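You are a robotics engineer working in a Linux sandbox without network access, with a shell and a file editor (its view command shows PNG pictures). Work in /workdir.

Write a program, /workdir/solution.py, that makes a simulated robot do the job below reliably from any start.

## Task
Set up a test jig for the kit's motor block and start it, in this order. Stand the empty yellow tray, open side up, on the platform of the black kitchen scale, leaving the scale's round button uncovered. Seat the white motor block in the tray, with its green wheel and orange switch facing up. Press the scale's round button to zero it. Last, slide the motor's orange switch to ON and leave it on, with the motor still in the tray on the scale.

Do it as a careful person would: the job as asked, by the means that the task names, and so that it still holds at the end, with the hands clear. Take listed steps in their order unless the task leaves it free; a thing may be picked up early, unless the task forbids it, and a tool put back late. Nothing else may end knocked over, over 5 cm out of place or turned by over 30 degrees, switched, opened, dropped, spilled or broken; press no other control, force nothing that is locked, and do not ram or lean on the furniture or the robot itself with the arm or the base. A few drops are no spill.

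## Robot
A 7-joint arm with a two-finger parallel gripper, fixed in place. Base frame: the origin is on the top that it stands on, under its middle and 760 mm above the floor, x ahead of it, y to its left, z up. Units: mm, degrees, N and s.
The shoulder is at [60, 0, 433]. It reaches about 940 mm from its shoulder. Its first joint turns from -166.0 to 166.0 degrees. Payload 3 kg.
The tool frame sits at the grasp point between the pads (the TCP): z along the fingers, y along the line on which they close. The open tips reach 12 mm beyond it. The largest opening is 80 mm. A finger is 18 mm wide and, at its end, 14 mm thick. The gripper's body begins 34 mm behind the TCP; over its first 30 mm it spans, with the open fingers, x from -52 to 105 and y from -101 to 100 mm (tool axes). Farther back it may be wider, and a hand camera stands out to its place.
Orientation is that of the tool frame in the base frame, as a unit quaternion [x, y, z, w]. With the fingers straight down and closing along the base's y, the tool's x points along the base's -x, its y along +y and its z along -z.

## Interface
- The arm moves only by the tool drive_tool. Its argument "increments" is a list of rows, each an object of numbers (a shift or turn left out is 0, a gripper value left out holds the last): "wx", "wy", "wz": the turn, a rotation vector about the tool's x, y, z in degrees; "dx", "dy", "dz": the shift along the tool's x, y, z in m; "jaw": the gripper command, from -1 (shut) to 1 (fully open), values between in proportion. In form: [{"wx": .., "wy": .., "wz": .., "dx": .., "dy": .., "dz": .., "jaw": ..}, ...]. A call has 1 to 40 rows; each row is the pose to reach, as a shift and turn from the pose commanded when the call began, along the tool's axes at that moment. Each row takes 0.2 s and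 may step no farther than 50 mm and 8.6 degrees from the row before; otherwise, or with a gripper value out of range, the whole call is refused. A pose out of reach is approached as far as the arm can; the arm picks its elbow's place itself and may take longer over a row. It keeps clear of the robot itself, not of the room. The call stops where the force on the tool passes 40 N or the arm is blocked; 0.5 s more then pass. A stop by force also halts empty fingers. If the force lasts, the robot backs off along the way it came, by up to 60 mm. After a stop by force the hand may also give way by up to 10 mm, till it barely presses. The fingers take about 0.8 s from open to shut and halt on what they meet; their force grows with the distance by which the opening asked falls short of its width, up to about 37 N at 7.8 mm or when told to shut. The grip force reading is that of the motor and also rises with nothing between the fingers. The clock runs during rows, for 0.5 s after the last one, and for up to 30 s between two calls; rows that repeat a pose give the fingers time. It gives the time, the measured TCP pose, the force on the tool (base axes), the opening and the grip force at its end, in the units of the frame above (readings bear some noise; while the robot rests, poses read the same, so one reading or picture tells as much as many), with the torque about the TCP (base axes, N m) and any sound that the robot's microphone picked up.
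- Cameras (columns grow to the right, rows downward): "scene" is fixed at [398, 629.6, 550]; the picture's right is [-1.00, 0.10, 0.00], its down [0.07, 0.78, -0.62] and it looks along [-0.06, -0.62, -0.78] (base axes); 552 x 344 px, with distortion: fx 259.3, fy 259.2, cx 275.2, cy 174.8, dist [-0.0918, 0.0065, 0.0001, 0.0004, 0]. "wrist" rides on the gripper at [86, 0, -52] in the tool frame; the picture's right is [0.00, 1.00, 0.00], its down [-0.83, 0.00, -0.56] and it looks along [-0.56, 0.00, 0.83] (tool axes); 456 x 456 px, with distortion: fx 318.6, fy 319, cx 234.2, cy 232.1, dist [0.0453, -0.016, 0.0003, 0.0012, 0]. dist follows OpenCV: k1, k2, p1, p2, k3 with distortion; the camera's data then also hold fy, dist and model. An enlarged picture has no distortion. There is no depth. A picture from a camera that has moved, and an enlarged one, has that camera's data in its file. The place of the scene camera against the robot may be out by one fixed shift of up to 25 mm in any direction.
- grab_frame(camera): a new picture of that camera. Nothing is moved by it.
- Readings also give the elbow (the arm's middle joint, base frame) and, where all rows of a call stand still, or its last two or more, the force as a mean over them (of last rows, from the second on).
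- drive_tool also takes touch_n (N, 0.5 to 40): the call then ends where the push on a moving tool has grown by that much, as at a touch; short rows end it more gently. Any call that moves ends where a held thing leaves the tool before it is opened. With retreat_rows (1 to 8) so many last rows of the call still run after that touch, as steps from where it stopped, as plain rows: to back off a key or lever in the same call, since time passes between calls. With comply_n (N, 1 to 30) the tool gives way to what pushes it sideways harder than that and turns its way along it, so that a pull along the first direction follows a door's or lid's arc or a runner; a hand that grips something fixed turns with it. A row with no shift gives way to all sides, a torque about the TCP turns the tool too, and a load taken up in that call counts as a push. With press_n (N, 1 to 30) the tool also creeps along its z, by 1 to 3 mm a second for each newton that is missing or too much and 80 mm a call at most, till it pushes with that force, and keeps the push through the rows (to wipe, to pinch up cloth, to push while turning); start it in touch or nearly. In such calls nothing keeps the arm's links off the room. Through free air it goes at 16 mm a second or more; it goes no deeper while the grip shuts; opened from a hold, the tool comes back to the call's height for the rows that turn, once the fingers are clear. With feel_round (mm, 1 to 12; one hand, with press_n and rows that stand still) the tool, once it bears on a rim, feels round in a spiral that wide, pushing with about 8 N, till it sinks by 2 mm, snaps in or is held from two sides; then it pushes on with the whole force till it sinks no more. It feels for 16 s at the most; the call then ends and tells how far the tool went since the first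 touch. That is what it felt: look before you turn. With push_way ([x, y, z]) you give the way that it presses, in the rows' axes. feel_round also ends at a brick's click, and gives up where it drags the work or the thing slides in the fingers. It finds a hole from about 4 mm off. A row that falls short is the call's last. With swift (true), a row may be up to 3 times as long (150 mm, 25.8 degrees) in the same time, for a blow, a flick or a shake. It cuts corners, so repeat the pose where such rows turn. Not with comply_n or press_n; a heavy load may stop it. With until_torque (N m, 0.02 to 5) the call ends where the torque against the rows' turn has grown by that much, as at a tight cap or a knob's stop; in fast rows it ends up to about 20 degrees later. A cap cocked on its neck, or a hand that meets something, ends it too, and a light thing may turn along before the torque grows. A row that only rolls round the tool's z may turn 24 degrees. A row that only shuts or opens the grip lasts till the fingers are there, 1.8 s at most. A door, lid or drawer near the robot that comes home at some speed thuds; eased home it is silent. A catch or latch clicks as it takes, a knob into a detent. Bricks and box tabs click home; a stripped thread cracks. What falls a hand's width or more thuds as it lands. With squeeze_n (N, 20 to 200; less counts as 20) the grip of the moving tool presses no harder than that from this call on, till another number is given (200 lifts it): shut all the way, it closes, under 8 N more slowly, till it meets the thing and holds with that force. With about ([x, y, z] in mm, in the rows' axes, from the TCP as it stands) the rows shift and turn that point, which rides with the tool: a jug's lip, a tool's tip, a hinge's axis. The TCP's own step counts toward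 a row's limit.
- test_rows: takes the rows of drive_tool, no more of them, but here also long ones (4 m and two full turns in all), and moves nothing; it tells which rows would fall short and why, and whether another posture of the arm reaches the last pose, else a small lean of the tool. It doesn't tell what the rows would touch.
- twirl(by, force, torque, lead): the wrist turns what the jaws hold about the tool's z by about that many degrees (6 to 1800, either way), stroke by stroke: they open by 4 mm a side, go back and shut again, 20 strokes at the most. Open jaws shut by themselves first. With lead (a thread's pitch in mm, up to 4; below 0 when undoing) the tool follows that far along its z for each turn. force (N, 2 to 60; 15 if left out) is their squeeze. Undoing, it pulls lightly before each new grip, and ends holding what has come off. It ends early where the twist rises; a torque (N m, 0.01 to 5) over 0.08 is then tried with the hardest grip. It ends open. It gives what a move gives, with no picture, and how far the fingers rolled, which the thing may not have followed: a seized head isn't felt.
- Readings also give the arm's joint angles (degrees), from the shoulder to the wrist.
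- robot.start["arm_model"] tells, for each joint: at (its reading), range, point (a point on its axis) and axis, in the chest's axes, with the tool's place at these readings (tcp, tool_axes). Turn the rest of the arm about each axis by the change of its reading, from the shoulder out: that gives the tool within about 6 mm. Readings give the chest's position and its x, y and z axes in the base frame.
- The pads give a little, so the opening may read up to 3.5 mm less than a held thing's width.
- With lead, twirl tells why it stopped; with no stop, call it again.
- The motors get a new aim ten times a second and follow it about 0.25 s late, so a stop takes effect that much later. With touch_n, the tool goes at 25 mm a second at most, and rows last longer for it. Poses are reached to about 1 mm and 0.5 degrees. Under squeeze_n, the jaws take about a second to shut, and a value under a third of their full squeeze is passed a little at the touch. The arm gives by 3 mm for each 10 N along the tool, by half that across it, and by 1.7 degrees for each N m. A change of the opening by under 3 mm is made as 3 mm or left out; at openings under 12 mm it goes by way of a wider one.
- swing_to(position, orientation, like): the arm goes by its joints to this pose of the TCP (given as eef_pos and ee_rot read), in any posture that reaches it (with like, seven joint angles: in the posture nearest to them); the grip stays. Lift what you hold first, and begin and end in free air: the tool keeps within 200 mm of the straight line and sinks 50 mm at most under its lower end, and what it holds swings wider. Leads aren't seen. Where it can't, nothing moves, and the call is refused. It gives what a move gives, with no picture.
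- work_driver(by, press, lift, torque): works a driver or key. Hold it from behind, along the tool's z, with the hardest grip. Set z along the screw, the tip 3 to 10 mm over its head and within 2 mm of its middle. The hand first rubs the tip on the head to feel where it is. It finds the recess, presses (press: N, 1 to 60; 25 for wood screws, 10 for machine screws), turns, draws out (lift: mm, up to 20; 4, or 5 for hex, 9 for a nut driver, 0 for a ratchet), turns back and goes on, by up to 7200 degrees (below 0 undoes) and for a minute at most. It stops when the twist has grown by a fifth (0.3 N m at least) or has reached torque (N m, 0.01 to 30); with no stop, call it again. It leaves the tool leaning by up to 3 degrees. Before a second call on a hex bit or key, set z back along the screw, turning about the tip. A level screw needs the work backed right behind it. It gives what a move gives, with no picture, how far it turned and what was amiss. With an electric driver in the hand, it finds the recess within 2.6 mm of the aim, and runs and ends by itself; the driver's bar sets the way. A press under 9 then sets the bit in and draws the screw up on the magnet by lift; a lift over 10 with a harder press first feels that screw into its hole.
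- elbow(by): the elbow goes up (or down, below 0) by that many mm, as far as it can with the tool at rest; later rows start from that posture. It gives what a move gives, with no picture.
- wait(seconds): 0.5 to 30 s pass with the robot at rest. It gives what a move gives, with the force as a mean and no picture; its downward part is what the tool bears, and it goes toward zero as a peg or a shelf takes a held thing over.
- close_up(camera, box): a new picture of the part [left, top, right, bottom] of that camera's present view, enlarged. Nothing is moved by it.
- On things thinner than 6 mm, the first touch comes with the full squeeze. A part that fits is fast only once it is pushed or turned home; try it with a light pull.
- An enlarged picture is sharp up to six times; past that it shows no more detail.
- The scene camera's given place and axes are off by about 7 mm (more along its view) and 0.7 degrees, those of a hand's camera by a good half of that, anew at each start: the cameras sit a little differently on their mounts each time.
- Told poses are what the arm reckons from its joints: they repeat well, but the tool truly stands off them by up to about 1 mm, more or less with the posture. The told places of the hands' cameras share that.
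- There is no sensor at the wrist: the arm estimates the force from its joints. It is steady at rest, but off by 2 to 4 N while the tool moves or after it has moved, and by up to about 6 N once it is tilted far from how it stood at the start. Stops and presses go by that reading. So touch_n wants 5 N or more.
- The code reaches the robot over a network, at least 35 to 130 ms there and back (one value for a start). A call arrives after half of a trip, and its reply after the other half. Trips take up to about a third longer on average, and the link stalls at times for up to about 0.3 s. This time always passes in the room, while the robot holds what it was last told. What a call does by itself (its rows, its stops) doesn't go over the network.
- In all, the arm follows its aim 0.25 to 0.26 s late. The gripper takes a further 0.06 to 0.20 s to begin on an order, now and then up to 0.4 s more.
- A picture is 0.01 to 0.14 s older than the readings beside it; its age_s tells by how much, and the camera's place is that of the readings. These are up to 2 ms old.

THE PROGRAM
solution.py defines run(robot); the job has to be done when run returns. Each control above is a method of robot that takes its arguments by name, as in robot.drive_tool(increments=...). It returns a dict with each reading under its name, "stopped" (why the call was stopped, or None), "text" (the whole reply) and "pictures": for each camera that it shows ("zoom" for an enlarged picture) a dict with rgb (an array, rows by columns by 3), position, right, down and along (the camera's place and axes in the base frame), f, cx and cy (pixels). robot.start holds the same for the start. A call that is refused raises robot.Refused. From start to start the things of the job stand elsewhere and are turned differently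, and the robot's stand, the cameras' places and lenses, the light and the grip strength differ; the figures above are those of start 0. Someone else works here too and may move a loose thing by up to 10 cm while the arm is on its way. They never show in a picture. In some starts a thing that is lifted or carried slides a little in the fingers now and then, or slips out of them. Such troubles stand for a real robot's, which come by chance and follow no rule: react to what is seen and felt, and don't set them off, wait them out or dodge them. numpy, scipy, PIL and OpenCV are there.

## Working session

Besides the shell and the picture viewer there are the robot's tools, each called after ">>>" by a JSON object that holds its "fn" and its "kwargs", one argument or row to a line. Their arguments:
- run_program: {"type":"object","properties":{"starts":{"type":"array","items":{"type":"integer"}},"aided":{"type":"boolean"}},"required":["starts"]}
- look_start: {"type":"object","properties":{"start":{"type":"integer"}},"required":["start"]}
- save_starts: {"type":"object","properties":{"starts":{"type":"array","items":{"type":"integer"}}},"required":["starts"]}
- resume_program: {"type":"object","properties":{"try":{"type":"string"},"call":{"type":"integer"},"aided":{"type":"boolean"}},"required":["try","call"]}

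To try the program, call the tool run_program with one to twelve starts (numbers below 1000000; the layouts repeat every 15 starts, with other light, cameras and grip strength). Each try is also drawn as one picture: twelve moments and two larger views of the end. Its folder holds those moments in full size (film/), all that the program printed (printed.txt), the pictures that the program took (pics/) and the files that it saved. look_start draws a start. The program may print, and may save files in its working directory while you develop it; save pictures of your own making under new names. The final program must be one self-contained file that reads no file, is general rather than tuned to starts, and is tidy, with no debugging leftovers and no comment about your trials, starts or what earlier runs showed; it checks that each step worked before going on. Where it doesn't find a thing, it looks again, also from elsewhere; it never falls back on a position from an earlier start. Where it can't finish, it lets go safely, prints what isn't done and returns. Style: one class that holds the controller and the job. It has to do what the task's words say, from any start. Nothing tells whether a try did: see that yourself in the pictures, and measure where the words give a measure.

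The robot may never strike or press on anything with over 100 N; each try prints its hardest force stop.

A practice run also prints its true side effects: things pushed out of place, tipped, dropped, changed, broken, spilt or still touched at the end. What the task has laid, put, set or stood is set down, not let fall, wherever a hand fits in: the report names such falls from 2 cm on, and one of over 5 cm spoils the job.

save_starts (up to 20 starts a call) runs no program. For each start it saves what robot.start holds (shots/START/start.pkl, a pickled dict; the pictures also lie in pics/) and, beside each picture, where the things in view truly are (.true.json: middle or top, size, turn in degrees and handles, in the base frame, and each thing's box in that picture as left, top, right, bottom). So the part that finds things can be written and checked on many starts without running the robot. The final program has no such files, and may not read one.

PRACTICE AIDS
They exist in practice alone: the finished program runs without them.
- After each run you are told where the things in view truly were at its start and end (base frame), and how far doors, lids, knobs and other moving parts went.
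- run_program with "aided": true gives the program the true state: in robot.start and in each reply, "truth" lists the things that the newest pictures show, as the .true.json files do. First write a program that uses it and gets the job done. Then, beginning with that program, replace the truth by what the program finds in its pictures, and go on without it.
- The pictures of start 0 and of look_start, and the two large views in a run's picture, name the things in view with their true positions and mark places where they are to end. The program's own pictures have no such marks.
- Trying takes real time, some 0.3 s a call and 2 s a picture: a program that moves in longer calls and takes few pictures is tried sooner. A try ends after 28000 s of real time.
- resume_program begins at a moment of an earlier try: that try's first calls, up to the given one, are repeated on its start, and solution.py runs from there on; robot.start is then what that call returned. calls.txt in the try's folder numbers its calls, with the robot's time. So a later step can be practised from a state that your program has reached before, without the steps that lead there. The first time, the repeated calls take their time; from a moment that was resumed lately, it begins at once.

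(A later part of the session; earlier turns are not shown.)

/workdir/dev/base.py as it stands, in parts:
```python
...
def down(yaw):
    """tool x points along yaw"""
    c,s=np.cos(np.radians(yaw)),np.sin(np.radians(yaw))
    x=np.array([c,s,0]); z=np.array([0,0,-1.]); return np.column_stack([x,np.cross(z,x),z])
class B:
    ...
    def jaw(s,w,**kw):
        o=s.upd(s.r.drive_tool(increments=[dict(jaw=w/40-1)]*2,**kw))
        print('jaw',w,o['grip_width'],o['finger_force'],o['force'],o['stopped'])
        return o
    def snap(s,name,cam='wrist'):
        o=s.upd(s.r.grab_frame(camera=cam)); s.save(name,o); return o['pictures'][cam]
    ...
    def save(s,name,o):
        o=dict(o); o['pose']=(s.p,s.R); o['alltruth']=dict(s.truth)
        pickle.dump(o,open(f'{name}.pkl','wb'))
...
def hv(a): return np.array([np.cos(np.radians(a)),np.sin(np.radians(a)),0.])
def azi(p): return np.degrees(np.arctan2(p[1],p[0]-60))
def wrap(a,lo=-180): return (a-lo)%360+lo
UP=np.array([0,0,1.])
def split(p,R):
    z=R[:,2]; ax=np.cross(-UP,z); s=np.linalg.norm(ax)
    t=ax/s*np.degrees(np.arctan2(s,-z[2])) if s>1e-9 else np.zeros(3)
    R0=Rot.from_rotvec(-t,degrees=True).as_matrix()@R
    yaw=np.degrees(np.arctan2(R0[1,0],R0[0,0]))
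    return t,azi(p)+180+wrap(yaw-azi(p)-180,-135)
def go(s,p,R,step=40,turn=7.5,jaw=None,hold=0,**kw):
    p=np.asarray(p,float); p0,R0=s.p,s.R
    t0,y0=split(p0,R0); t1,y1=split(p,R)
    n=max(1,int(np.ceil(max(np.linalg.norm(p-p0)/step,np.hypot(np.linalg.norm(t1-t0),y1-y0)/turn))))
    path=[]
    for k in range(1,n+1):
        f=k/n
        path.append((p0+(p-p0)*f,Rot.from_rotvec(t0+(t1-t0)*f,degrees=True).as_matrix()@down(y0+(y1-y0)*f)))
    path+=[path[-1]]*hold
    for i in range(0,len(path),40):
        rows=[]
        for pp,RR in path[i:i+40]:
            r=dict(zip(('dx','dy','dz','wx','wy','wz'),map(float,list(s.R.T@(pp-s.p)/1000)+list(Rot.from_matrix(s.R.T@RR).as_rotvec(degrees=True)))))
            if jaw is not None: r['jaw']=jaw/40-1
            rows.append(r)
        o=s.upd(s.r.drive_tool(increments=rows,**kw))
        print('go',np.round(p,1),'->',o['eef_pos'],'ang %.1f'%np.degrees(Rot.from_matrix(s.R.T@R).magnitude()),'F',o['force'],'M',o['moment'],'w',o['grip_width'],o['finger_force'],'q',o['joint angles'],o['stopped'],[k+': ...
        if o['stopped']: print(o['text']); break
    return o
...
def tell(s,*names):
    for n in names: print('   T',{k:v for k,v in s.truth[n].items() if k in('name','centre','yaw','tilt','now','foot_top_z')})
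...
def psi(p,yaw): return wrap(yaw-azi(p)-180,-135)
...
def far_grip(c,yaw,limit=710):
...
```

View /tmp/a.png

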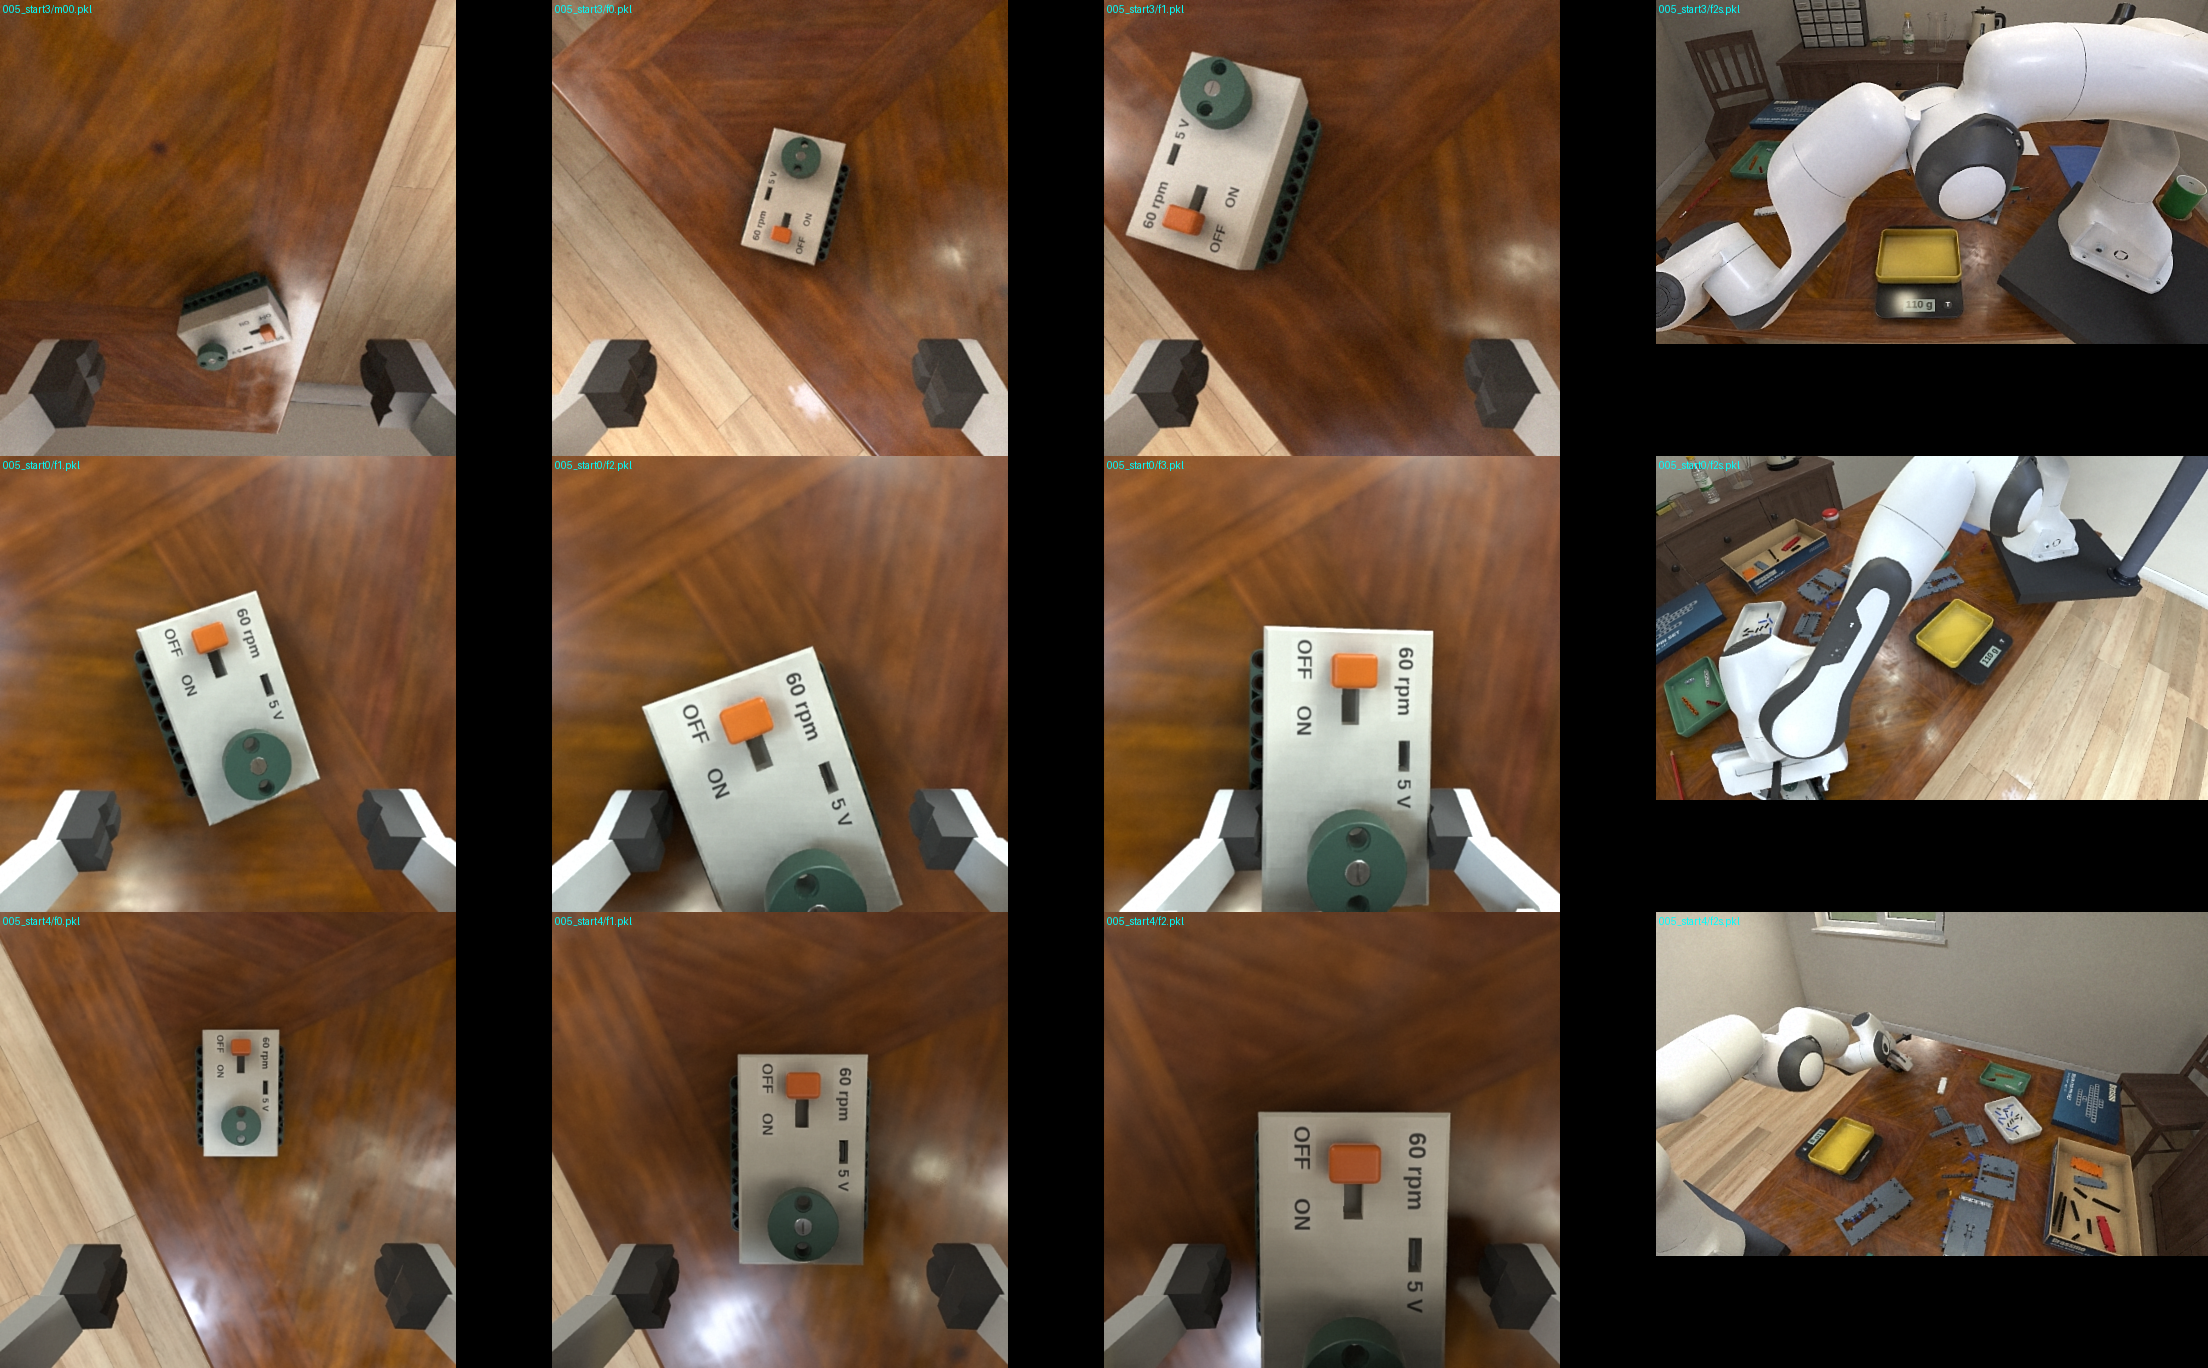

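```bash
cd /workdir; cat > /tmp/t.py <<'EOF'
import pickle,numpy as np,cv2
from PIL import Image
out=[]
for s in (0,3,6,9,14,4):
    c=pickle.load(open(f'/workdir/shots/{s}/start.pkl','rb'))['pictures']['scene']
    xs,ys=np.meshgrid(np.arange(-400,400,2.),np.arange(400,-400,-2.))
    P=np.stack([xs,ys,np.full_like(xs,100)],-1)-c['position']
    Rm=np.stack([c['right'],c['down'],c['along']])
    Q=P.reshape(-1,3)@Rm.T
    K=np.array([[c['f'],0,c['cx']],[0,c['fy'],c['cy']],[0,0,1]])
    uv=cv2.projectPoints(Q,np.zeros(3),np.zeros(3),K,c['dist'])[0].reshape(400,400,2).astype(np.float32)
    im=cv2.remap(c['rgb'],uv[...,0],uv[...,1],cv2.INTER_LINEAR)
    im[::50]=(0,255,0); im[:,::50]=(0,255,0)
    out.append(im)
Image.fromarray(np.vstack([np.hstack(out[:3]),np.hstack(out[3:])])).save('/tmp/a.png')
EOF
python3 /tmp/t.py
cat > dev/ex4.py <<'EOF'
def inhand(b,name):
    t=b.truth[name]; c=np.array(t['centre'])
    print('   H',name,(b.R.T@(c-b.p)).round(1),'tilt',t['tilt'],'yaw',round(wrap(t['yaw']-split(b.p,b.R)[1])),t['foot_top_z'],'t',b.last['t'])
def view(b,c,ps,h,name,lean=20,jaw=None):
    a=azi(c); yaw=a+180+ps
    R=Rot.from_rotvec(-hv(yaw+90)*lean,degrees=True).as_matrix()@down(yaw)
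    al=R@np.array([-0.66,0,0.75])*0+R@np.array([-0.62,0,0.785])
    p=np.array(c)-al*h-R@np.array([86,0,-52.])
    b.go(p,R,jaw=jaw); return b.snap(name)
def run(robot):
    b=B(robot); T=b.truth
    goal=np.array(T['kitchen scale pan_top']['top']) if 'kitchen scale pan_top' in T else np.array([345,291,18.])
    for k,(ps,h) in enumerate(((0,330),(90,300),(170,300))):
        view(b,goal+hv(azi(goal))*10,ps,h,f'sc{k}',lean=5 if k==0 else 20)
    sc=T['kitchen scale pan_top']; goal=np.array(sc['top']); sy=sc['yaw']
    view(b,T['spares tray']['centre'],0,300,'tr0',lean=10)
    for att in range(3):
        tr=T['spares tray']; c=np.array(tr['centre']); c[2]=0
        opts=[]
        for side in (1,-1):
            for flip in (0,180):
                for end in (0,180):
                    g=c+side*57*hv(tr['yaw']+90); g2=goal+side*57*hv(sy+end+90)
                    y1=tr['yaw']+flip; y2=sy+end+flip
                    opts.append((max(abs(psi(g,y1)-30),abs(psi(g2,y2)-30))+max(0,np.hypot(g[0]-60,g[1])-700),side,g,g2,y1,y2))
        _,side,g,g2,y1,y2=min(opts,key=lambda o:o[0])
        moved=False
        for h in (130,55,22):
            b.go(g+UP*h,down(y1),jaw=40,**({} if h>50 else dict(step=10,touch_n=8)))
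            b.snap(f't{att}_{h}'); b.tell('spares tray')
            if np.linalg.norm(np.array(T['spares tray']['centre'])[:2]-c[:2])>4: moved=True; print('MOVED tray at',h,c,T['spares tray']); b.go(b.p*[1,1,0]+UP*130,b.R); break
        if not moved: break
    b.jaw(0); inhand(b,'spares tray')
    b.go(g+UP*60,down(y1),step=10); inhand(b,'spares tray')
    b.snap('t2'); inhand(b,'spares tray')
    b.go(g2+UP*42,down(y2),step=25,turn=6); inhand(b,'spares tray')
    b.snap('t3'); inhand(b,'spares tray')
    b.go(g2+UP*19,down(y2),step=3,touch_n=6)
    b.snap('t4'); inhand(b,'spares tray')
    b.jaw(30)
    b.go(b.p+UP*100,b.R,step=20)
    view(b,goal+hv(azi(goal))*10,0,300,'t5',lean=5,jaw=80); b.tell('spares tray')
    for rnd in range(4):
        mo=T['kit motor']; c=np.array(mo['centre']); a=azi(c)
        b.go(hv(a)*min(np.hypot(c[0]-60,c[1])-100,680)+[60,0,190],down(a+180),jaw=80); b.snap(f'm{rnd}_0'); b.tell('kit motor')
        mo=T['kit motor']; c=np.array(mo['centre']); a=azi(c)
        best=far_grip(c,mo['yaw'],712)
        if best is None: print('OUT OF REACH',c); return
        print(best[:5])
        p,R=best[5:]; z=R[:,2]
        far=best[0]>0
        if not far:
            opts=[]
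            for flip in (0,180):
                for end in (0,180):
                    y1=mo['yaw']+flip; y2=sy+end+flip
                    opts.append((max(abs(psi(c,y1)-30),abs(psi(goal,y2)-30)),y1,y2))
            _,y1,y2=min(opts); R=down(y1)
        moved=False
        for h in (110,45,0):
            b.go(p-z*h-hv(a)*h*0.1,R,jaw=80,**({} if h>0 else dict(step=8,touch_n=8)))
            b.snap(f'm{rnd}_{h}h'); b.tell('kit motor')
            if np.linalg.norm(np.array(T['kit motor']['centre'])[:2]-c[:2])>4: moved=True; print('MOVED motor at',h,c,T['kit motor']); b.go(p-z*110,R); break
        if moved: continue
        b.jaw(0); b.snap(f'm{rnd}_g'); inhand(b,'kit motor')
        if far:
            b.go(p+UP*15-hv(a)*10,R,step=5)
            q=p-hv(a)*(np.hypot(c[0]-60,c[1])-735)
            b.go(q+UP*15,R,step=15); b.snap(f'm{rnd}_f'); inhand(b,'kit motor')
            b.go(q-UP*4,R,step=3,touch_n=6)
            b.jaw(80); b.go(q-z*80,R,step=15)
            continue
        b.go(p+UP*62-hv(a)*15,R,step=10); b.snap('m2'); inhand(b,'kit motor')
        b.go(goal+UP*67,down(y2),step=25,turn=6); b.snap('m3'); inhand(b,'kit motor')
        b.go(goal+UP*23,down(y2),step=4,touch_n=6); b.snap('m4'); inhand(b,'kit motor')
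        b.jaw(60)
        b.go(b.p+UP*100,b.R,step=20)
        break
    view(b,goal+hv(azi(goal))*10,0,280,'m5',lean=5,jaw=80); b.tell('spares tray','kit motor')
    view(b,goal+hv(azi(goal))*10,90,230,'m6',lean=20,jaw=80)
EOF
sed -i "s/if o\['stopped'\]: print(o\['text'\]); break/if o['stopped']: break/" dev/base.py
cat dev/base.py dev/ex4.py > solution.py
```

```text
(no output)
```

View /tmp/a.png

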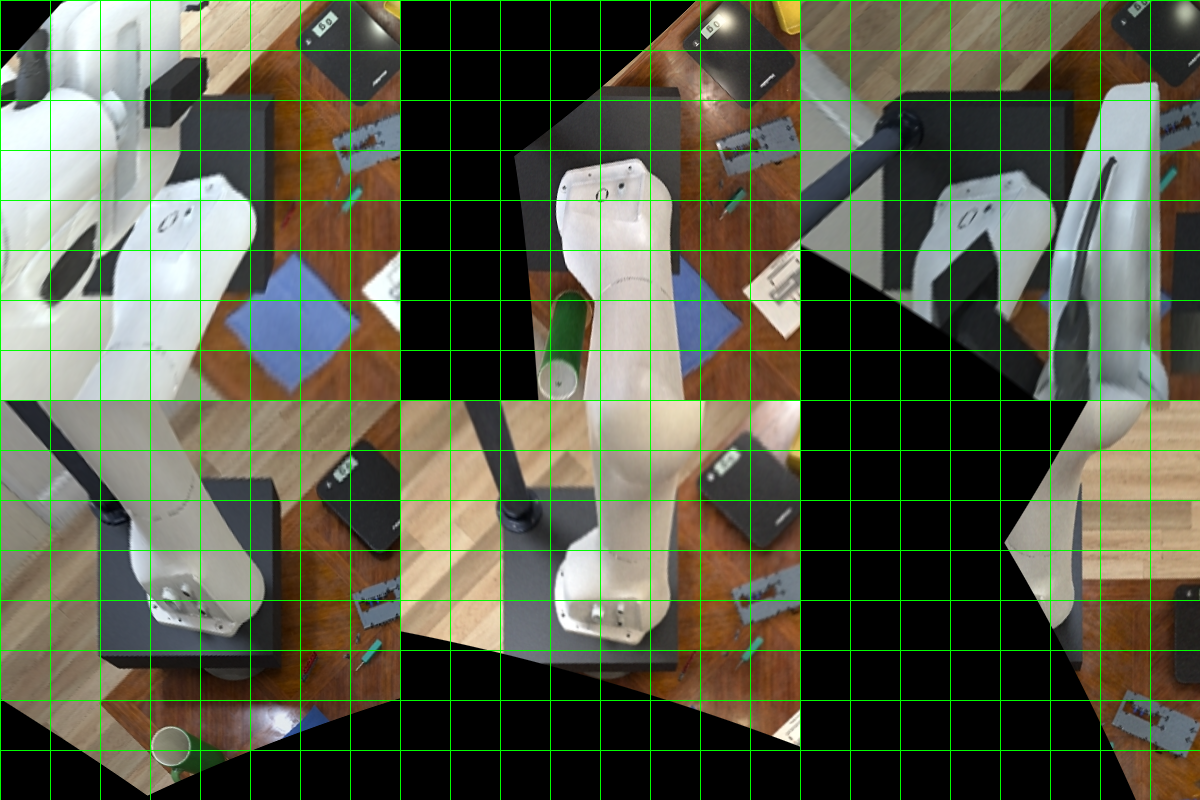

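>>> {"fn": "run_program", "kwargs": {
  "starts": [15,17,18,20,21,22,23,24,25,26,27,28],
  "aided": true
}}

```text
start 15: the program ran to its end; ended at 69 s after 54 calls; force stops 0; side effects: none; picture: runs/006_start15/film.png
truly, at the start (base frame, mm): spares tray middle [463.0, 410.0, 14.0], turned 56.0 degrees; kitchen scale pan top [310.0, 256.0, 18.0], turned -135.0 degrees; kit motor middle [638.0, 587.0, 16.0], turned -58.0 degrees; spares tray top [463.0, 410.0, 4.0], turned 56.0 degrees; large section long pin middle [526.0, -41.0, 4.0], turned 141.0 degrees; large section long pin middle [521.0, -47.0, 4.0], turned 141.0 degrees; large section long pin middle [531.0, -35.0, 4.0], turned 141.0 degrees; large section front beam middle [516.0, -53.0, 4.0], turned -129.0 degrees; large section short pin middle [503.0, -63.0, 4.0], turned -39.0 degrees; large section long pin middle [541.0, -23.0, 4.0], turned 141.0 degrees; wing section left edge pin middle [432.0, 27.0, 4.0], turned -70.0 degrees; large section long pin middle [551.0, -10.0, 4.0], turned 141.0 degrees; large section long pin middle [496.0, -78.0, 4.0], turned 141.0 degrees; large section front left panel middle [555.0, -44.0, 4.0], turned -129.0 degrees; large section long pin middle [485.0, -90.0, 4.0], turned 141.0 degrees; large section left cross beam middle [594.0, -34.0, 12.0], turned -39.0 degrees
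truly, at the end (base frame, mm): spares tray middle [309.0, 257.0, 32.0], turned 45.0 degrees; kitchen scale pan top [310.0, 256.0, 18.0], turned -135.0 degrees; kit motor middle [310.0, 257.0, 38.0], turned -135.0 degrees; spares tray top [309.0, 257.0, 22.0], turned 45.0 degrees; kitchen scale tare button middle [197.0, 291.0, 19.0], slid to -0.0 (shut 0.0, open 2.0); motor switch middle [330.0, 277.0, 58.0], slid to 0.0 (shut 0.0, open 12.0); motor rotor middle [296.0, 243.0, 64.0], turned to 0.0 degrees (shut 0.0, open 360.0); kitchen scale middle [297.0, 269.0, 9.0], turned -135.0 degrees; wing section front left panel middle [383.0, 90.0, 4.0], turned -160.0 degrees; wing section front right panel middle [301.0, 60.0, 4.0], turned -160.0 degrees; wing section middle panel middle [392.0, 68.0, 4.0], turned -160.0 degrees; wing section slot beam middle [306.0, 45.0, 4.0], turned -160.0 degrees; wing section back left panel middle [403.0, 38.0, 4.0], turned -160.0 degrees; wing section back right panel middle [320.0, 8.0, 4.0], turned -160.0 degrees; wing section end beam middle [266.0, 14.0, 4.0], turned -70.0 degrees; fifteen-hole beam middle [627.0, 228.0, 4.0], turned -175.0 degrees
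truly, parts that move: kitchen scale tare button slides from 0 (shut) to 2 (open) mm: -0 at the start, -0 to -0 on the way, -0 at the end; motor switch slides from 0 (shut) to 12 (open) mm: 0 at the start, 0 to 0 on the way, 0 at the end; motor rotor turns from 0 (shut) to 360 (open) degrees: 0 at the start, 0 to 0 on the way, 0 at the end
 0)
go [622.8 508.6 135. ] -> [622.9, 508.7, 134.4] ang 0.2 F [-1.0, 0.2, 2.3] M [-0.08, -0.2, 0.04] w 80.1 0.1 q [55.3, 63.7, -20.3, 65.6, 22.5, 54.4, -76.7] None []
   T {'name': 'kit motor', 'centre': [631.0, 516.0, 16.0], 'yaw': -71.0, 'tilt': 0, 'foot_top_z': [0.0, 32.0]}
go [627.7 513.   70. ] -> [627.2, 512.9, 69.8] ang 0.1 F [0.1, -0.7, 1.6] M [-0.1, -0.03, 0.06] w 80.1 0.1 q [52.7, 73.7, -18.2, 56.1, 22.0, 53.2, -75.2] None []
   T {'name': 'kit motor', 'centre': [631.0, 516.0, 16.0], 'yaw': -71.0, 'tilt': 0, 'foot_top_z': [0.0, 32.0]}
go [631. 516.  25.] -> [631.5, 516.6, 25.7] ang 0.2 F [0.3, 0.3, 0.6] M [-0.2, 0.06, -0.03] w 80.1 0.1 q [50.2, 83.2, -17.1, 44.4, 21.1, 54.3, -73.4] None []
   T {'name': 'kit motor', 'centre': [631.0, 516.0, 16.0], 'yaw': -71.0, 'tilt': 0, 'foot_top_z': [0.0, 32.0]}
jaw 0 48.0 24.0 [0.5, 0.2, 0.6] None
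   H kit motor [0.5 0.4 9.4] tilt 0 yaw 0 [0.0, 32.0] t 53.2
go [619.9 505.9  87. ] -> [619.9, 505.1, 86.8] ang 0.1 F [-0.7, -0.3, 0.0] M [-0.07, -0.08, -0.07] w 48.0 24.3 q [54.8, 68.7, -19.8, 63.8, 23.7, 51.3, -76.9] None []
   H kit motor [ 0.1 -0.1  8.8] tilt 0 yaw 0 [61.0, 94.0] t 55.2
go [310. 256.  85.] -> [309.2, 256.3, 84.8] ang 0.1 F [0.4, 0.1, 0.2] M [0.11, 0.19, -0.03] w 48.0 24.1 q [68.7, 28.4, -8.8, 150.4, 69.2, 4.4, -53.4] None []
   H kit motor [ 0.3 -0.1  9.8] tilt 0 yaw 0 [59.0, 91.0] t 59.0
go [310. 256.  41.] -> [311.1, 257.4, 47.6] ang 0.6 F [-0.9, -0.7, 0.9] M [-0.03, -0.19, 0.09] w 48.0 24.3 q [61.2, 36.4, -1.4, 143.4, 83.7, 1.1, -68.2] stopped in row 11: the force on the tool changed by as much as was asked; the commanded pose now lies on the row's line, as far along as the tool got []
   H kit motor [1.1 0.4 9.6] tilt 0 yaw 0 [22.0, 55.0] t 61.8
jaw 60 60.0 0.0 [-0.6, -0.5, 1.1] None
go [311.1 257.4 147.6] -> [310.3, 256.9, 148.0] ang 0.2 F [1.6, -0.2, 2.1] M [-0.05, 0.17, -0.03] w 60.0 0.1 q [86.0, 14.7, -30.1, 159.0, 43.4, 11.1, -30.6] None []
go [266.2 211.2 192.8] -> [266.6, 211.1, 191.7] ang 0.5 F [0.0, -0.1, 1.2] M [0.02, 0.07, -0.04] w 79.8 0.1 q [95.1, -9.8, -57.2, 170.7, -25.0, 21.0, 16.4] None []
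   T {'name': 'spares tray', 'centre': [309.0, 257.0, 32.0], 'yaw': 45.0, 'tilt': 0, 'foot_top_z': [18.0, 46.0]}
   T {'name': 'kit motor', 'centre': [310.0, 257.0, 38.0], 'yaw': -135.0, 'tilt': 0, 'foot_top_z': [22.0, 54.0]}
go [323.6 256.7 158.2] -> [323.2, 256.7, 158.0] ang 0.3 F [-1.0, -0.5, 2.5] M [-0.13, 0.04, 0.13] w 79.8 0.1 q [98.4, 15.7, -48.6, 157.8, -31.7, 15.9, -54.2] None []

start 17: the program ran to its end; ended at 80 s after 63 calls; force stops 0; side effects: none; picture: runs/006_start17/film.png
truly, at the start (base frame, mm): spares tray middle [472.0, 464.0, 14.0], turned 133.0 degrees; kitchen scale pan top [345.0, 291.0, 18.0], turned -135.0 degrees; kit motor middle [654.0, 554.0, 16.0], turned 175.0 degrees; spares tray top [472.0, 464.0, 4.0], turned 133.0 degrees; kitchen scale tare button middle [233.0, 326.0, 19.0], slid to -0.0 (shut 0.0, open 2.0); motor switch middle [682.0, 551.0, 36.0], slid to 0.0 (shut 0.0, open 12.0); kitchen scale middle [332.0, 304.0, 9.0], turned -135.0 degrees; wing section front left panel middle [419.0, 126.0, 4.0], turned -160.0 degrees; fifteen-hole beam middle [662.0, 263.0, 4.0], turned -175.0 degrees; fifteen-hole beam middle [665.0, 255.0, 4.0], turned -175.0 degrees; wide panel middle [675.0, 324.0, 4.0], turned -90.0 degrees; wing section middle panel middle [427.0, 103.0, 4.0], turned -160.0 degrees; short pin middle [674.0, 218.0, 2.0], turned 164.0 degrees; short pin middle [670.0, 195.0, 2.0], turned 99.0 degrees; wing section back left panel middle [438.0, 73.0, 4.0], turned -160.0 degrees; short pin middle [676.0, 196.0, 2.0], turned 98.0 degrees
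truly, at the end (base frame, mm): spares tray middle [346.0, 290.0, 32.0], turned 45.0 degrees; kitchen scale pan top [345.0, 291.0, 18.0], turned -135.0 degrees; kit motor middle [346.0, 292.0, 38.0], turned -135.0 degrees; spares tray top [346.0, 290.0, 22.0], turned 45.0 degrees; kitchen scale tare button middle [233.0, 326.0, 19.0], slid to -0.0 (shut 0.0, open 2.0); motor switch middle [366.0, 311.0, 58.0], slid to 0.0 (shut 0.0, open 12.0); motor rotor middle [332.0, 278.0, 64.0], turned to 0.0 degrees (shut 0.0, open 360.0); kitchen scale middle [332.0, 304.0, 9.0], turned -135.0 degrees; wing section front left panel middle [419.0, 126.0, 4.0], turned -160.0 degrees; wing section front right panel middle [336.0, 95.0, 4.0], turned -160.0 degrees; wing section middle panel middle [427.0, 103.0, 4.0], turned -160.0 degrees; wing section slot beam middle [341.0, 80.0, 4.0], turned -160.0 degrees; wing section back right panel middle [355.0, 43.0, 4.0], turned -160.0 degrees; wing section end beam middle [302.0, 49.0, 4.0], turned -70.0 degrees; fifteen-hole beam middle [662.0, 263.0, 4.0], turned -175.0 degrees; fifteen-hole beam middle [665.0, 255.0, 4.0], turned -175.0 degrees
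truly, parts that move: kitchen scale tare button slides from 0 (shut) to 2 (open) mm: -0 at the start, -0 to -0 on the way, -0 at the end; motor switch slides from 0 (shut) to 12 (open) mm: 0 at the start, 0 to 0 on the way, 0 at the end; motor rotor turns from 0 (shut) to 360 (open) degrees: 0 at the start, 0 to 0 on the way, 0 at the end
0)
go [589.  494.5 135. ] -> [589.4, 494.7, 135.3] ang 0.3 F [-1.3, -0.1, 0.0] M [0.04, -0.2, -0.04] w 79.9 0.0 q [58.6, 56.4, -20.3, 79.7, 23.1, 47.8, 36.2] None []
   T {'name': 'kit motor', 'centre': [597.0, 502.0, 16.0], 'yaw': 175.0, 'tilt': 0, 'foot_top_z': [0.0, 32.0]}
go [593.7 498.9  70. ] -> [593.7, 498.2, 69.5] ang 0.2 F [-1.2, 1.1, 1.0] M [-0.23, -0.1, 0.06] w 79.9 0.1 q [56.3, 65.6, -18.1, 72.6, 23.4, 45.6, 36.6] None []
   T {'name': 'kit motor', 'centre': [597.0, 502.0, 16.0], 'yaw': 175.0, 'tilt': 0, 'foot_top_z': [0.0, 32.0]}
go [597. 502.  25.] -> [596.7, 501.6, 25.3] ang 0.2 F [-0.3, 1.3, 0.3] M [-0.07, 0.01, 0.17] w 79.9 0.1 q [54.7, 72.8, -16.9, 65.5, 23.2, 45.0, 37.5] None []
   T {'name': 'kit motor', 'centre': [597.0, 502.0, 16.0], 'yaw': 175.0, 'tilt': 0, 'foot_top_z': [0.0, 32.0]}
jaw 0 48.0 25.1 [0.5, -0.1, 1.2] None
   H kit motor [-1.1  0.4  8.5] tilt 0 yaw 0 [0.0, 32.0] t 64.5
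go [586.  491.8  87. ] -> [585.9, 492.1, 87.5] ang 0.4 F [0.1, 0.2, -0.4] M [-0.03, 0.11, -0.17] w 48.0 25.1 q [58.2, 61.6, -19.5, 77.9, 24.9, 44.8, 35.6] None []
   H kit motor [-1.1 -0.   8.5] tilt 0 yaw -1 [62.0, 95.0] t 66.5
go [345. 291.  85.] -> [345.1, 290.0, 84.6] ang 0.3 F [0.3, 1.7, -0.5] M [0.06, -0.04, -0.1] w 48.0 24.9 q [52.8, 28.5, -2.7, 148.9, 20.2, 2.8, -14.9] None []
   H kit motor [-0.7 -0.6  8.6] tilt 0 yaw 0 [60.0, 92.0] t 69.8
go [345. 291.  41.] -> [345.7, 291.0, 46.5] ang 0.4 F [-0.4, 0.2, -0.9] M [0.0, -0.25, 0.18] w 48.0 25.2 q [48.0, 36.1, 1.6, 145.7, 20.3, -2.4, -16.0] stopped in row 11: the force on the tool changed by as much as was asked; the commanded pose now lies on the row's line, as far along as the tool got []
   H kit motor [-0.9  0.5  8.5] tilt 0 yaw 0 [22.0, 54.0] t 72.6
jaw 60 59.8 0.1 [-0.5, 0.2, -0.1] None
go [345.6 291.1 146.5] -> [345.6, 291.0, 146.6] ang 0.2 F [-0.4, 1.0, 0.2] M [0.12, -0.29, -0.02] w 59.8 0.1 q [58.5, 16.2, -9.7, 153.0, 15.2, 11.0, -10.8] None []
go [301.2 246.2 192.8] -> [301.1, 246.2, 192.6] ang 0.4 F [-0.1, 1.0, 0.0] M [-0.18, -0.15, 0.02] w 79.9 0.1 q [63.8, 0.0, -18.2, 162.7, -0.8, 22.4, 0.7] None []
   T {'name': 'spares tray', 'centre': [346.0, 290.0, 32.0], 'yaw': 45.0, 'tilt': 0, 'foot_top_z': [18.0, 46.0]}
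   T {'name': 'kit motor', 'centre': [346.0, 292.0, 38.0], 'yaw': -135.0, 'tilt': 0, 'foot_top_z': [22.0, 54.0]}
go [358.6 291.7 158.2] -> [358.6, 292.8, 158.8] ang 0.8 F [-1.0, 0.3, -1.6] M [-0.2, -0.32, -0.21] w 79.9 0.0 q [65.4, 15.8, -18.4, 148.1, -40.2, 22.8, -50.4] None []

start 18: the program ran to its end; ended at 82 s after 63 calls; force stops 0; side effects: none; picture: runs/006_start18/film.png
truly, at the start (base frame, mm): spares tray middle [433.0, 412.0, 14.0], turned -72.0 degrees; kitchen scale pan top [310.0, 256.0, 18.0], turned -135.0 degrees; kit motor middle [586.0, 644.0, 16.0], turned -13.0 degrees; spares tray top [433.0, 412.0, 4.0], turned -72.0 degrees; fifteen-hole beam middle [627.0, 228.0, 4.0], turned -175.0 degrees; fifteen-hole beam middle [629.0, 219.0, 4.0], turned -175.0 degrees; short pin middle [639.0, 182.0, 2.0], turned 164.0 degrees; wide panel middle [639.0, 289.0, 4.0], turned -90.0 degrees; short pin middle [635.0, 160.0, 2.0], turned 99.0 degrees; short pin middle [641.0, 160.0, 2.0], turned 98.0 degrees; long pin middle [630.0, 97.0, 2.0], turned -162.0 degrees; eleven-hole beam middle [584.0, 58.0, 4.0], turned 161.0 degrees; wing section front left panel middle [383.0, 90.0, 4.0], turned -160.0 degrees; long pin middle [656.0, 107.0, 2.0], turned 108.0 degrees; wide panel middle [694.0, 173.0, 4.0], turned -100.0 degrees; long pin middle [648.0, 97.0, 2.0], turned 125.0 degrees
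truly, at the end (base frame, mm): spares tray middle [310.0, 257.0, 32.0], turned -135.0 degrees; kitchen scale pan top [310.0, 256.0, 18.0], turned -135.0 degrees; kit motor middle [310.0, 257.0, 38.0], turned 45.0 degrees; spares tray top [310.0, 257.0, 22.0], turned -135.0 degrees; kitchen scale tare button middle [197.0, 291.0, 19.0], slid to -0.0 (shut 0.0, open 2.0); motor switch middle [290.0, 237.0, 58.0], slid to 0.0 (shut 0.0, open 12.0); motor rotor middle [324.0, 271.0, 64.0], turned to -0.0 degrees (shut 0.0, open 360.0); kitchen scale middle [297.0, 269.0, 9.0], turned -135.0 degrees; wing section front left panel middle [383.0, 90.0, 4.0], turned -160.0 degrees; wing section front right panel middle [301.0, 60.0, 4.0], turned -160.0 degrees; wing section middle panel middle [392.0, 68.0, 4.0], turned -160.0 degrees; wing section slot beam middle [306.0, 45.0, 4.0], turned -160.0 degrees; wing section back left panel middle [403.0, 38.0, 4.0], turned -160.0 degrees; wing section back right panel middle [320.0, 8.0, 4.0], turned -160.0 degrees; wing section end beam middle [266.0, 14.0, 4.0], turned -70.0 degrees; fifteen-hole beam middle [627.0, 228.0, 4.0], turned -175.0 degrees
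truly, parts that move: kitchen scale tare button slides from 0 (shut) to 2 (open) mm: -0 at the start, -0 to -0 on the way, -0 at the end; motor switch slides from 0 (shut) to 12 (open) mm: 0 at the start, 0 to 0 on the way, 0 at the end; motor rotor turns from 0 (shut) to 360 (open) degrees: -0 at the start, -0 to -0 on the way, -0 at the end
 [517.8, 563.8, 134.4] ang 0.4 F [0.1, -1.8, -1.2] M [0.07, -0.02, 0.18] w 79.6 0.0 q [-93.7, -70.7, 128.0, 76.0, 57.9, 60.9, 25.3] None []
   T {'name': 'kit motor', 'centre': [525.0, 572.0, 16.0], 'yaw': 0.0, 'tilt': 0, 'foot_top_z': [0.0, 32.0]}
go [522.2 568.5  70. ] -> [522.5, 568.4, 71.0] ang 0.3 F [0.3, -1.4, -0.7] M [0.14, 0.07, 0.01] w 79.6 0.2 q [-97.7, -78.1, 131.1, 68.9, 60.4, 58.3, 26.5] None []
   T {'name': 'kit motor', 'centre': [525.0, 572.0, 16.0], 'yaw': 0.0, 'tilt': 0, 'foot_top_z': [0.0, 32.0]}
go [525. 572.  25.] -> [525.1, 571.7, 24.9] ang 0.3 F [0.2, -0.7, -1.0] M [-0.12, -0.01, -0.09] w 79.6 0.0 q [-100.9, -84.4, 132.6, 61.6, 61.2, 56.8, 28.4] None []
   T {'name': 'kit motor', 'centre': [525.0, 572.0, 16.0], 'yaw': 0.0, 'tilt': 0, 'foot_top_z': [0.0, 32.0]}
jaw 0 47.6 39.2 [0.7, 0.3, -1.0] None
   H kit motor [0.  0.6 9.2] tilt 0 yaw -180 [0.0, 32.0] t 65.5
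go [515.5 560.4  87. ] -> [515.3, 559.5, 87.0] ang 0.4 F [-0.9, 0.0, -3.8] M [-0.03, 0.01, 0.03] w 47.6 39.3 q [-95.6, -74.3, 131.4, 74.5, 59.1, 57.2, 24.9] None []
   H kit motor [-0.7  0.5  9. ] tilt 0 yaw 180 [62.0, 94.0] t 67.7
go [310. 256.  85.] -> [309.6, 256.5, 83.0] ang 0.1 F [-0.2, -1.5, -3.5] M [0.05, 0.09, 0.21] w 47.6 39.3 q [-77.3, -37.9, 141.0, 148.0, 87.9, 22.7, -62.4] None []
   H kit motor [-0.6  0.1  9. ] tilt 0 yaw -180 [58.0, 90.0] t 71.3
go [310. 256.  41.] -> [310.1, 256.2, 47.7] ang 0.1 F [0.4, 0.0, 0.1] M [-0.26, 0.19, 0.03] w 47.6 39.5 q [-78.8, -45.7, 143.8, 143.6, 97.1, 25.3, -68.6] stopped in row 11: the force on the tool changed by as much as was asked; the commanded pose now lies on the row's line, as far along as the tool got []
   H kit motor [-0.5  0.6  9.7] tilt 0 yaw -180 [22.0, 54.0] t 74.2
jaw 60 59.6 0.0 [0.5, -0.1, -1.0] None
go [310.1 256.2 147.7] -> [310.4, 255.7, 148.1] ang 0.0 F [-1.6, -1.0, -0.5] M [0.04, -0.14, 0.02] w 59.6 0.1 q [-64.0, -25.8, 124.7, 155.6, 68.4, 22.8, -48.0] None []
go [266.2 211.2 192.8] -> [265.8, 212.0, 192.2] ang 0.3 F [0.4, -0.7, 1.7] M [0.0, 0.07, -0.13] w 79.6 0.1 q [-22.9, -22.2, 83.6, 167.7, 50.9, 30.3, -34.5] None []
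   T {'name': 'spares tray', 'centre': [310.0, 257.0, 32.0], 'yaw': -135.0, 'tilt': 0, 'foot_top_z': [18.0, 46.0]}
   T {'name': 'kit motor', 'centre': [310.0, 257.0, 38.0], 'yaw': 45.0, 'tilt': 0, 'foot_top_z': [22.0, 54.0]}
go [323.6 256.7 158.2] -> [324.4, 256.5, 158.2] ang 0.2 F [0.4, -1.2, -2.5] M [-0.06, -0.21, 0.19] w 79.6 0.2 q [-59.8, -26.2, 120.6, 159.1, 14.0, 13.2, -87.2] None []

start 20: the program ran to its end; ended at 87 s after 68 calls; force stops 0; side effects: none; picture: runs/006_start20/film.png
truly, at the start (base frame, mm): spares tray middle [479.0, 423.0, 14.0], turned -90.0 degrees; kitchen scale pan top [310.0, 256.0, 18.0], turned -135.0 degrees; kit motor middle [626.0, 556.0, 16.0], turned -179.0 degrees; spares tray top [479.0, 423.0, 4.0], turned -90.0 degrees; kitchen scale tare button middle [197.0, 291.0, 19.0], slid to -0.0 (shut 0.0, open 2.0); motor switch middle [654.0, 557.0, 36.0], slid to 0.0 (shut 0.0, open 12.0); kitchen scale middle [297.0, 269.0, 9.0], turned -135.0 degrees
truly, at the end (base frame, mm): spares tray middle [515.0, 392.0, 14.0], turned -89.0 degrees; kitchen scale pan top [310.0, 256.0, 18.0], turned -135.0 degrees; kit motor middle [311.0, 257.0, 34.0], turned -135.0 degrees; spares tray top [515.0, 392.0, 4.0], turned -89.0 degrees; kitchen scale tare button middle [197.0, 291.0, 19.0], slid to -0.0 (shut 0.0, open 2.0); motor switch middle [330.0, 277.0, 54.0], slid to 0.0 (shut 0.0, open 12.0); motor rotor middle [296.0, 243.0, 60.0], turned to -0.0 degrees (shut 0.0, open 360.0); kitchen scale middle [297.0, 269.0, 9.0], turned -135.0 degrees; wing section front left panel middle [383.0, 90.0, 4.0], turned -160.0 degrees; wing section front right panel middle [301.0, 60.0, 4.0], turned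 -160.0 degrees; wing section middle panel middle [392.0, 68.0, 4.0], turned -160.0 degrees; wing section slot beam middle [306.0, 45.0, 4.0], turned -160.0 degrees; wing section back left panel middle [403.0, 38.0, 4.0], turned -160.0 degrees; wing section back right panel middle [320.0, 7.0, 4.0], turned -160.0 degrees; wing section end beam middle [267.0, 14.0, 4.0], turned -70.0 degrees; fifteen-hole beam middle [627.0, 227.0, 4.0], turned -175.0 degrees
truly, parts that move: kitchen scale tare button slides from 0 (shut) to 2 (open) mm: -0 at the start, -0 to -0 on the way, -0 at the end; motor switch slides from 0 (shut) to 12 (open) mm: 0 at the start, 0 to 0 on the way, 0 at the end; motor rotor turns from 0 (shut) to 360 (open) degrees: 0 at the start, 0 to 0 on the way, -0 at the end
.1 507.3 135. ] -> [576.7, 506.9, 134.7] ang 0.1 F [0.3, -0.9, 0.4] M [0.08, 0.15, -0.07] w 79.9 0.0 q [72.1, 62.6, -37.7, 78.2, 42.4, 53.7, 23.0] None []
   T {'name': 'kit motor', 'centre': [585.0, 515.0, 16.0], 'yaw': -179.0, 'tilt': 0, 'foot_top_z': [0.0, 32.0]}
go [581.8 511.8  70. ] -> [582.8, 512.3, 70.2] ang 0.2 F [-0.3, 0.4, 0.5] M [-0.02, 0.03, 0.2] w 79.9 0.0 q [68.9, 71.6, -35.6, 70.3, 44.7, 51.8, 23.6] None []
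   T {'name': 'kit motor', 'centre': [585.0, 515.0, 16.0], 'yaw': -179.0, 'tilt': 0, 'foot_top_z': [0.0, 32.0]}
go [585. 515.  25.] -> [584.9, 514.3, 24.6] ang 0.4 F [1.6, -0.6, 1.3] M [0.09, 0.34, 0.21] w 79.9 0.2 q [66.2, 77.9, -33.6, 63.8, 44.6, 50.4, 25.5] None []
   T {'name': 'kit motor', 'centre': [585.0, 515.0, 16.0], 'yaw': -179.0, 'tilt': 0, 'foot_top_z': [0.0, 32.0]}
jaw 0 47.9 21.1 [0.1, -0.7, 1.5] None
   H kit motor [ 0.3 -0.5  8.6] tilt 0 yaw 0 [0.0, 32.0] t 69.8
go [574.3 504.5  87. ] -> [574.4, 503.9, 87.1] ang 0.1 F [-1.9, 1.0, -1.7] M [-0.18, -0.11, 0.05] w 47.9 20.9 q [71.0, 67.4, -36.1, 76.4, 44.8, 50.6, 22.1] None []
   H kit motor [-0.6  0.1  8.1] tilt 0 yaw 0 [63.0, 95.0] t 71.9
go [310. 256.  85.] -> [310.1, 256.4, 85.6] ang 0.1 F [-0.4, -2.5, -0.2] M [0.29, 0.06, 0.17] w 47.9 21.0 q [71.7, 28.6, -11.6, 150.1, 71.3, 5.8, -54.8] None []
   H kit motor [ 0.3 -0.2  8.6] tilt 0 yaw 0 [61.0, 93.0] t 75.8
go [310. 256.  41.] -> [310.4, 256.7, 42.4] ang 0.3 F [-1.2, -3.3, -0.8] M [0.11, 0.11, 0.01] w 47.9 20.9 q [62.6, 37.6, -2.5, 142.3, 86.6, 1.8, -70.8] stopped in row 12: the force on the tool changed by as much as was asked; the commanded pose now lies on the row's line, as far along as the tool got []
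   H kit motor [-0.6 -0.2  8.4] tilt 0 yaw 0 [18.0, 50.0] t 79.2
jaw 60 59.9 0.0 [-1.7, -3.1, -0.2] None
go [310.2 256.1 142.2] -> [310.0, 256.4, 142.3] ang 0.1 F [1.6, -0.2, -0.6] M [-0.04, 0.06, -0.01] w 59.9 0.1 q [84.9, 16.1, -28.2, 158.3, 46.8, 10.8, -33.5] None []
go [266.2 211.2 192.8] -> [265.6, 210.1, 192.1] ang 0.4 F [-0.5, 0.2, -0.1] M [-0.03, 0.32, 0.06] w 79.9 0.0 q [98.7, -11.1, -62.1, 170.5, -29.4, 22.1, 19.7] None []
   T {'name': 'spares tray', 'centre': [515.0, 392.0, 14.0], 'yaw': -89.0, 'tilt': 0, 'foot_top_z': [0.0, 28.0]}
   T {'name': 'kit motor', 'centre': [311.0, 257.0, 34.0], 'yaw': -135.0, 'tilt': 0, 'foot_top_z': [18.0, 50.0]}
go [323.6 256.7 158.2] -> [324.2, 257.3, 158.6] ang 0.4 F [1.9, -1.0, -0.2] M [-0.01, 0.17, 0.13] w 79.9 0.1 q [100.8, 16.4, -50.4, 158.0, -28.1, 15.4, -57.1] None []

start 21: the program ran to its end; ended at 63 s after 52 calls; force stops 0; side effects: none; picture: runs/006_start21/film.png
truly, at the start (base frame, mm): spares tray middle [557.0, 383.0, 14.0], turned -129.0 degrees; kitchen scale pan top [345.0, 291.0, 18.0], turned -135.0 degrees; kit motor middle [550.0, 550.0, 16.0], turned -44.0 degrees; spares tray top [557.0, 383.0, 4.0], turned -129.0 degrees; kitchen scale tare button middle [233.0, 326.0, 19.0], slid to -0.0 (shut 0.0, open 2.0); motor switch middle [530.0, 570.0, 36.0], slid to 0.0 (shut 0.0, open 12.0); kitchen scale middle [332.0, 304.0, 9.0], turned -135.0 degrees; wing section front left panel middle [419.0, 126.0, 4.0], turned -160.0 degrees; wing section middle panel middle [427.0, 103.0, 4.0], turned -160.0 degrees; wing section front right panel middle [336.0, 95.0, 4.0], turned -160.0 degrees; wing section slot beam middle [341.0, 80.0, 4.0], turned -160.0 degrees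; wing section back left panel middle [438.0, 73.0, 4.0], turned -160.0 degrees; wing section left edge pin middle [467.0, 62.0, 4.0], turned -70.0 degrees; wing section back right panel middle [355.0, 43.0, 4.0], turned -160.0 degrees; motor rotor middle [564.0, 536.0, 42.0], turned to 0.0 degrees (shut 0.0, open 360.0); wing section end beam middle [302.0, 49.0, 4.0], turned -70.0 degrees
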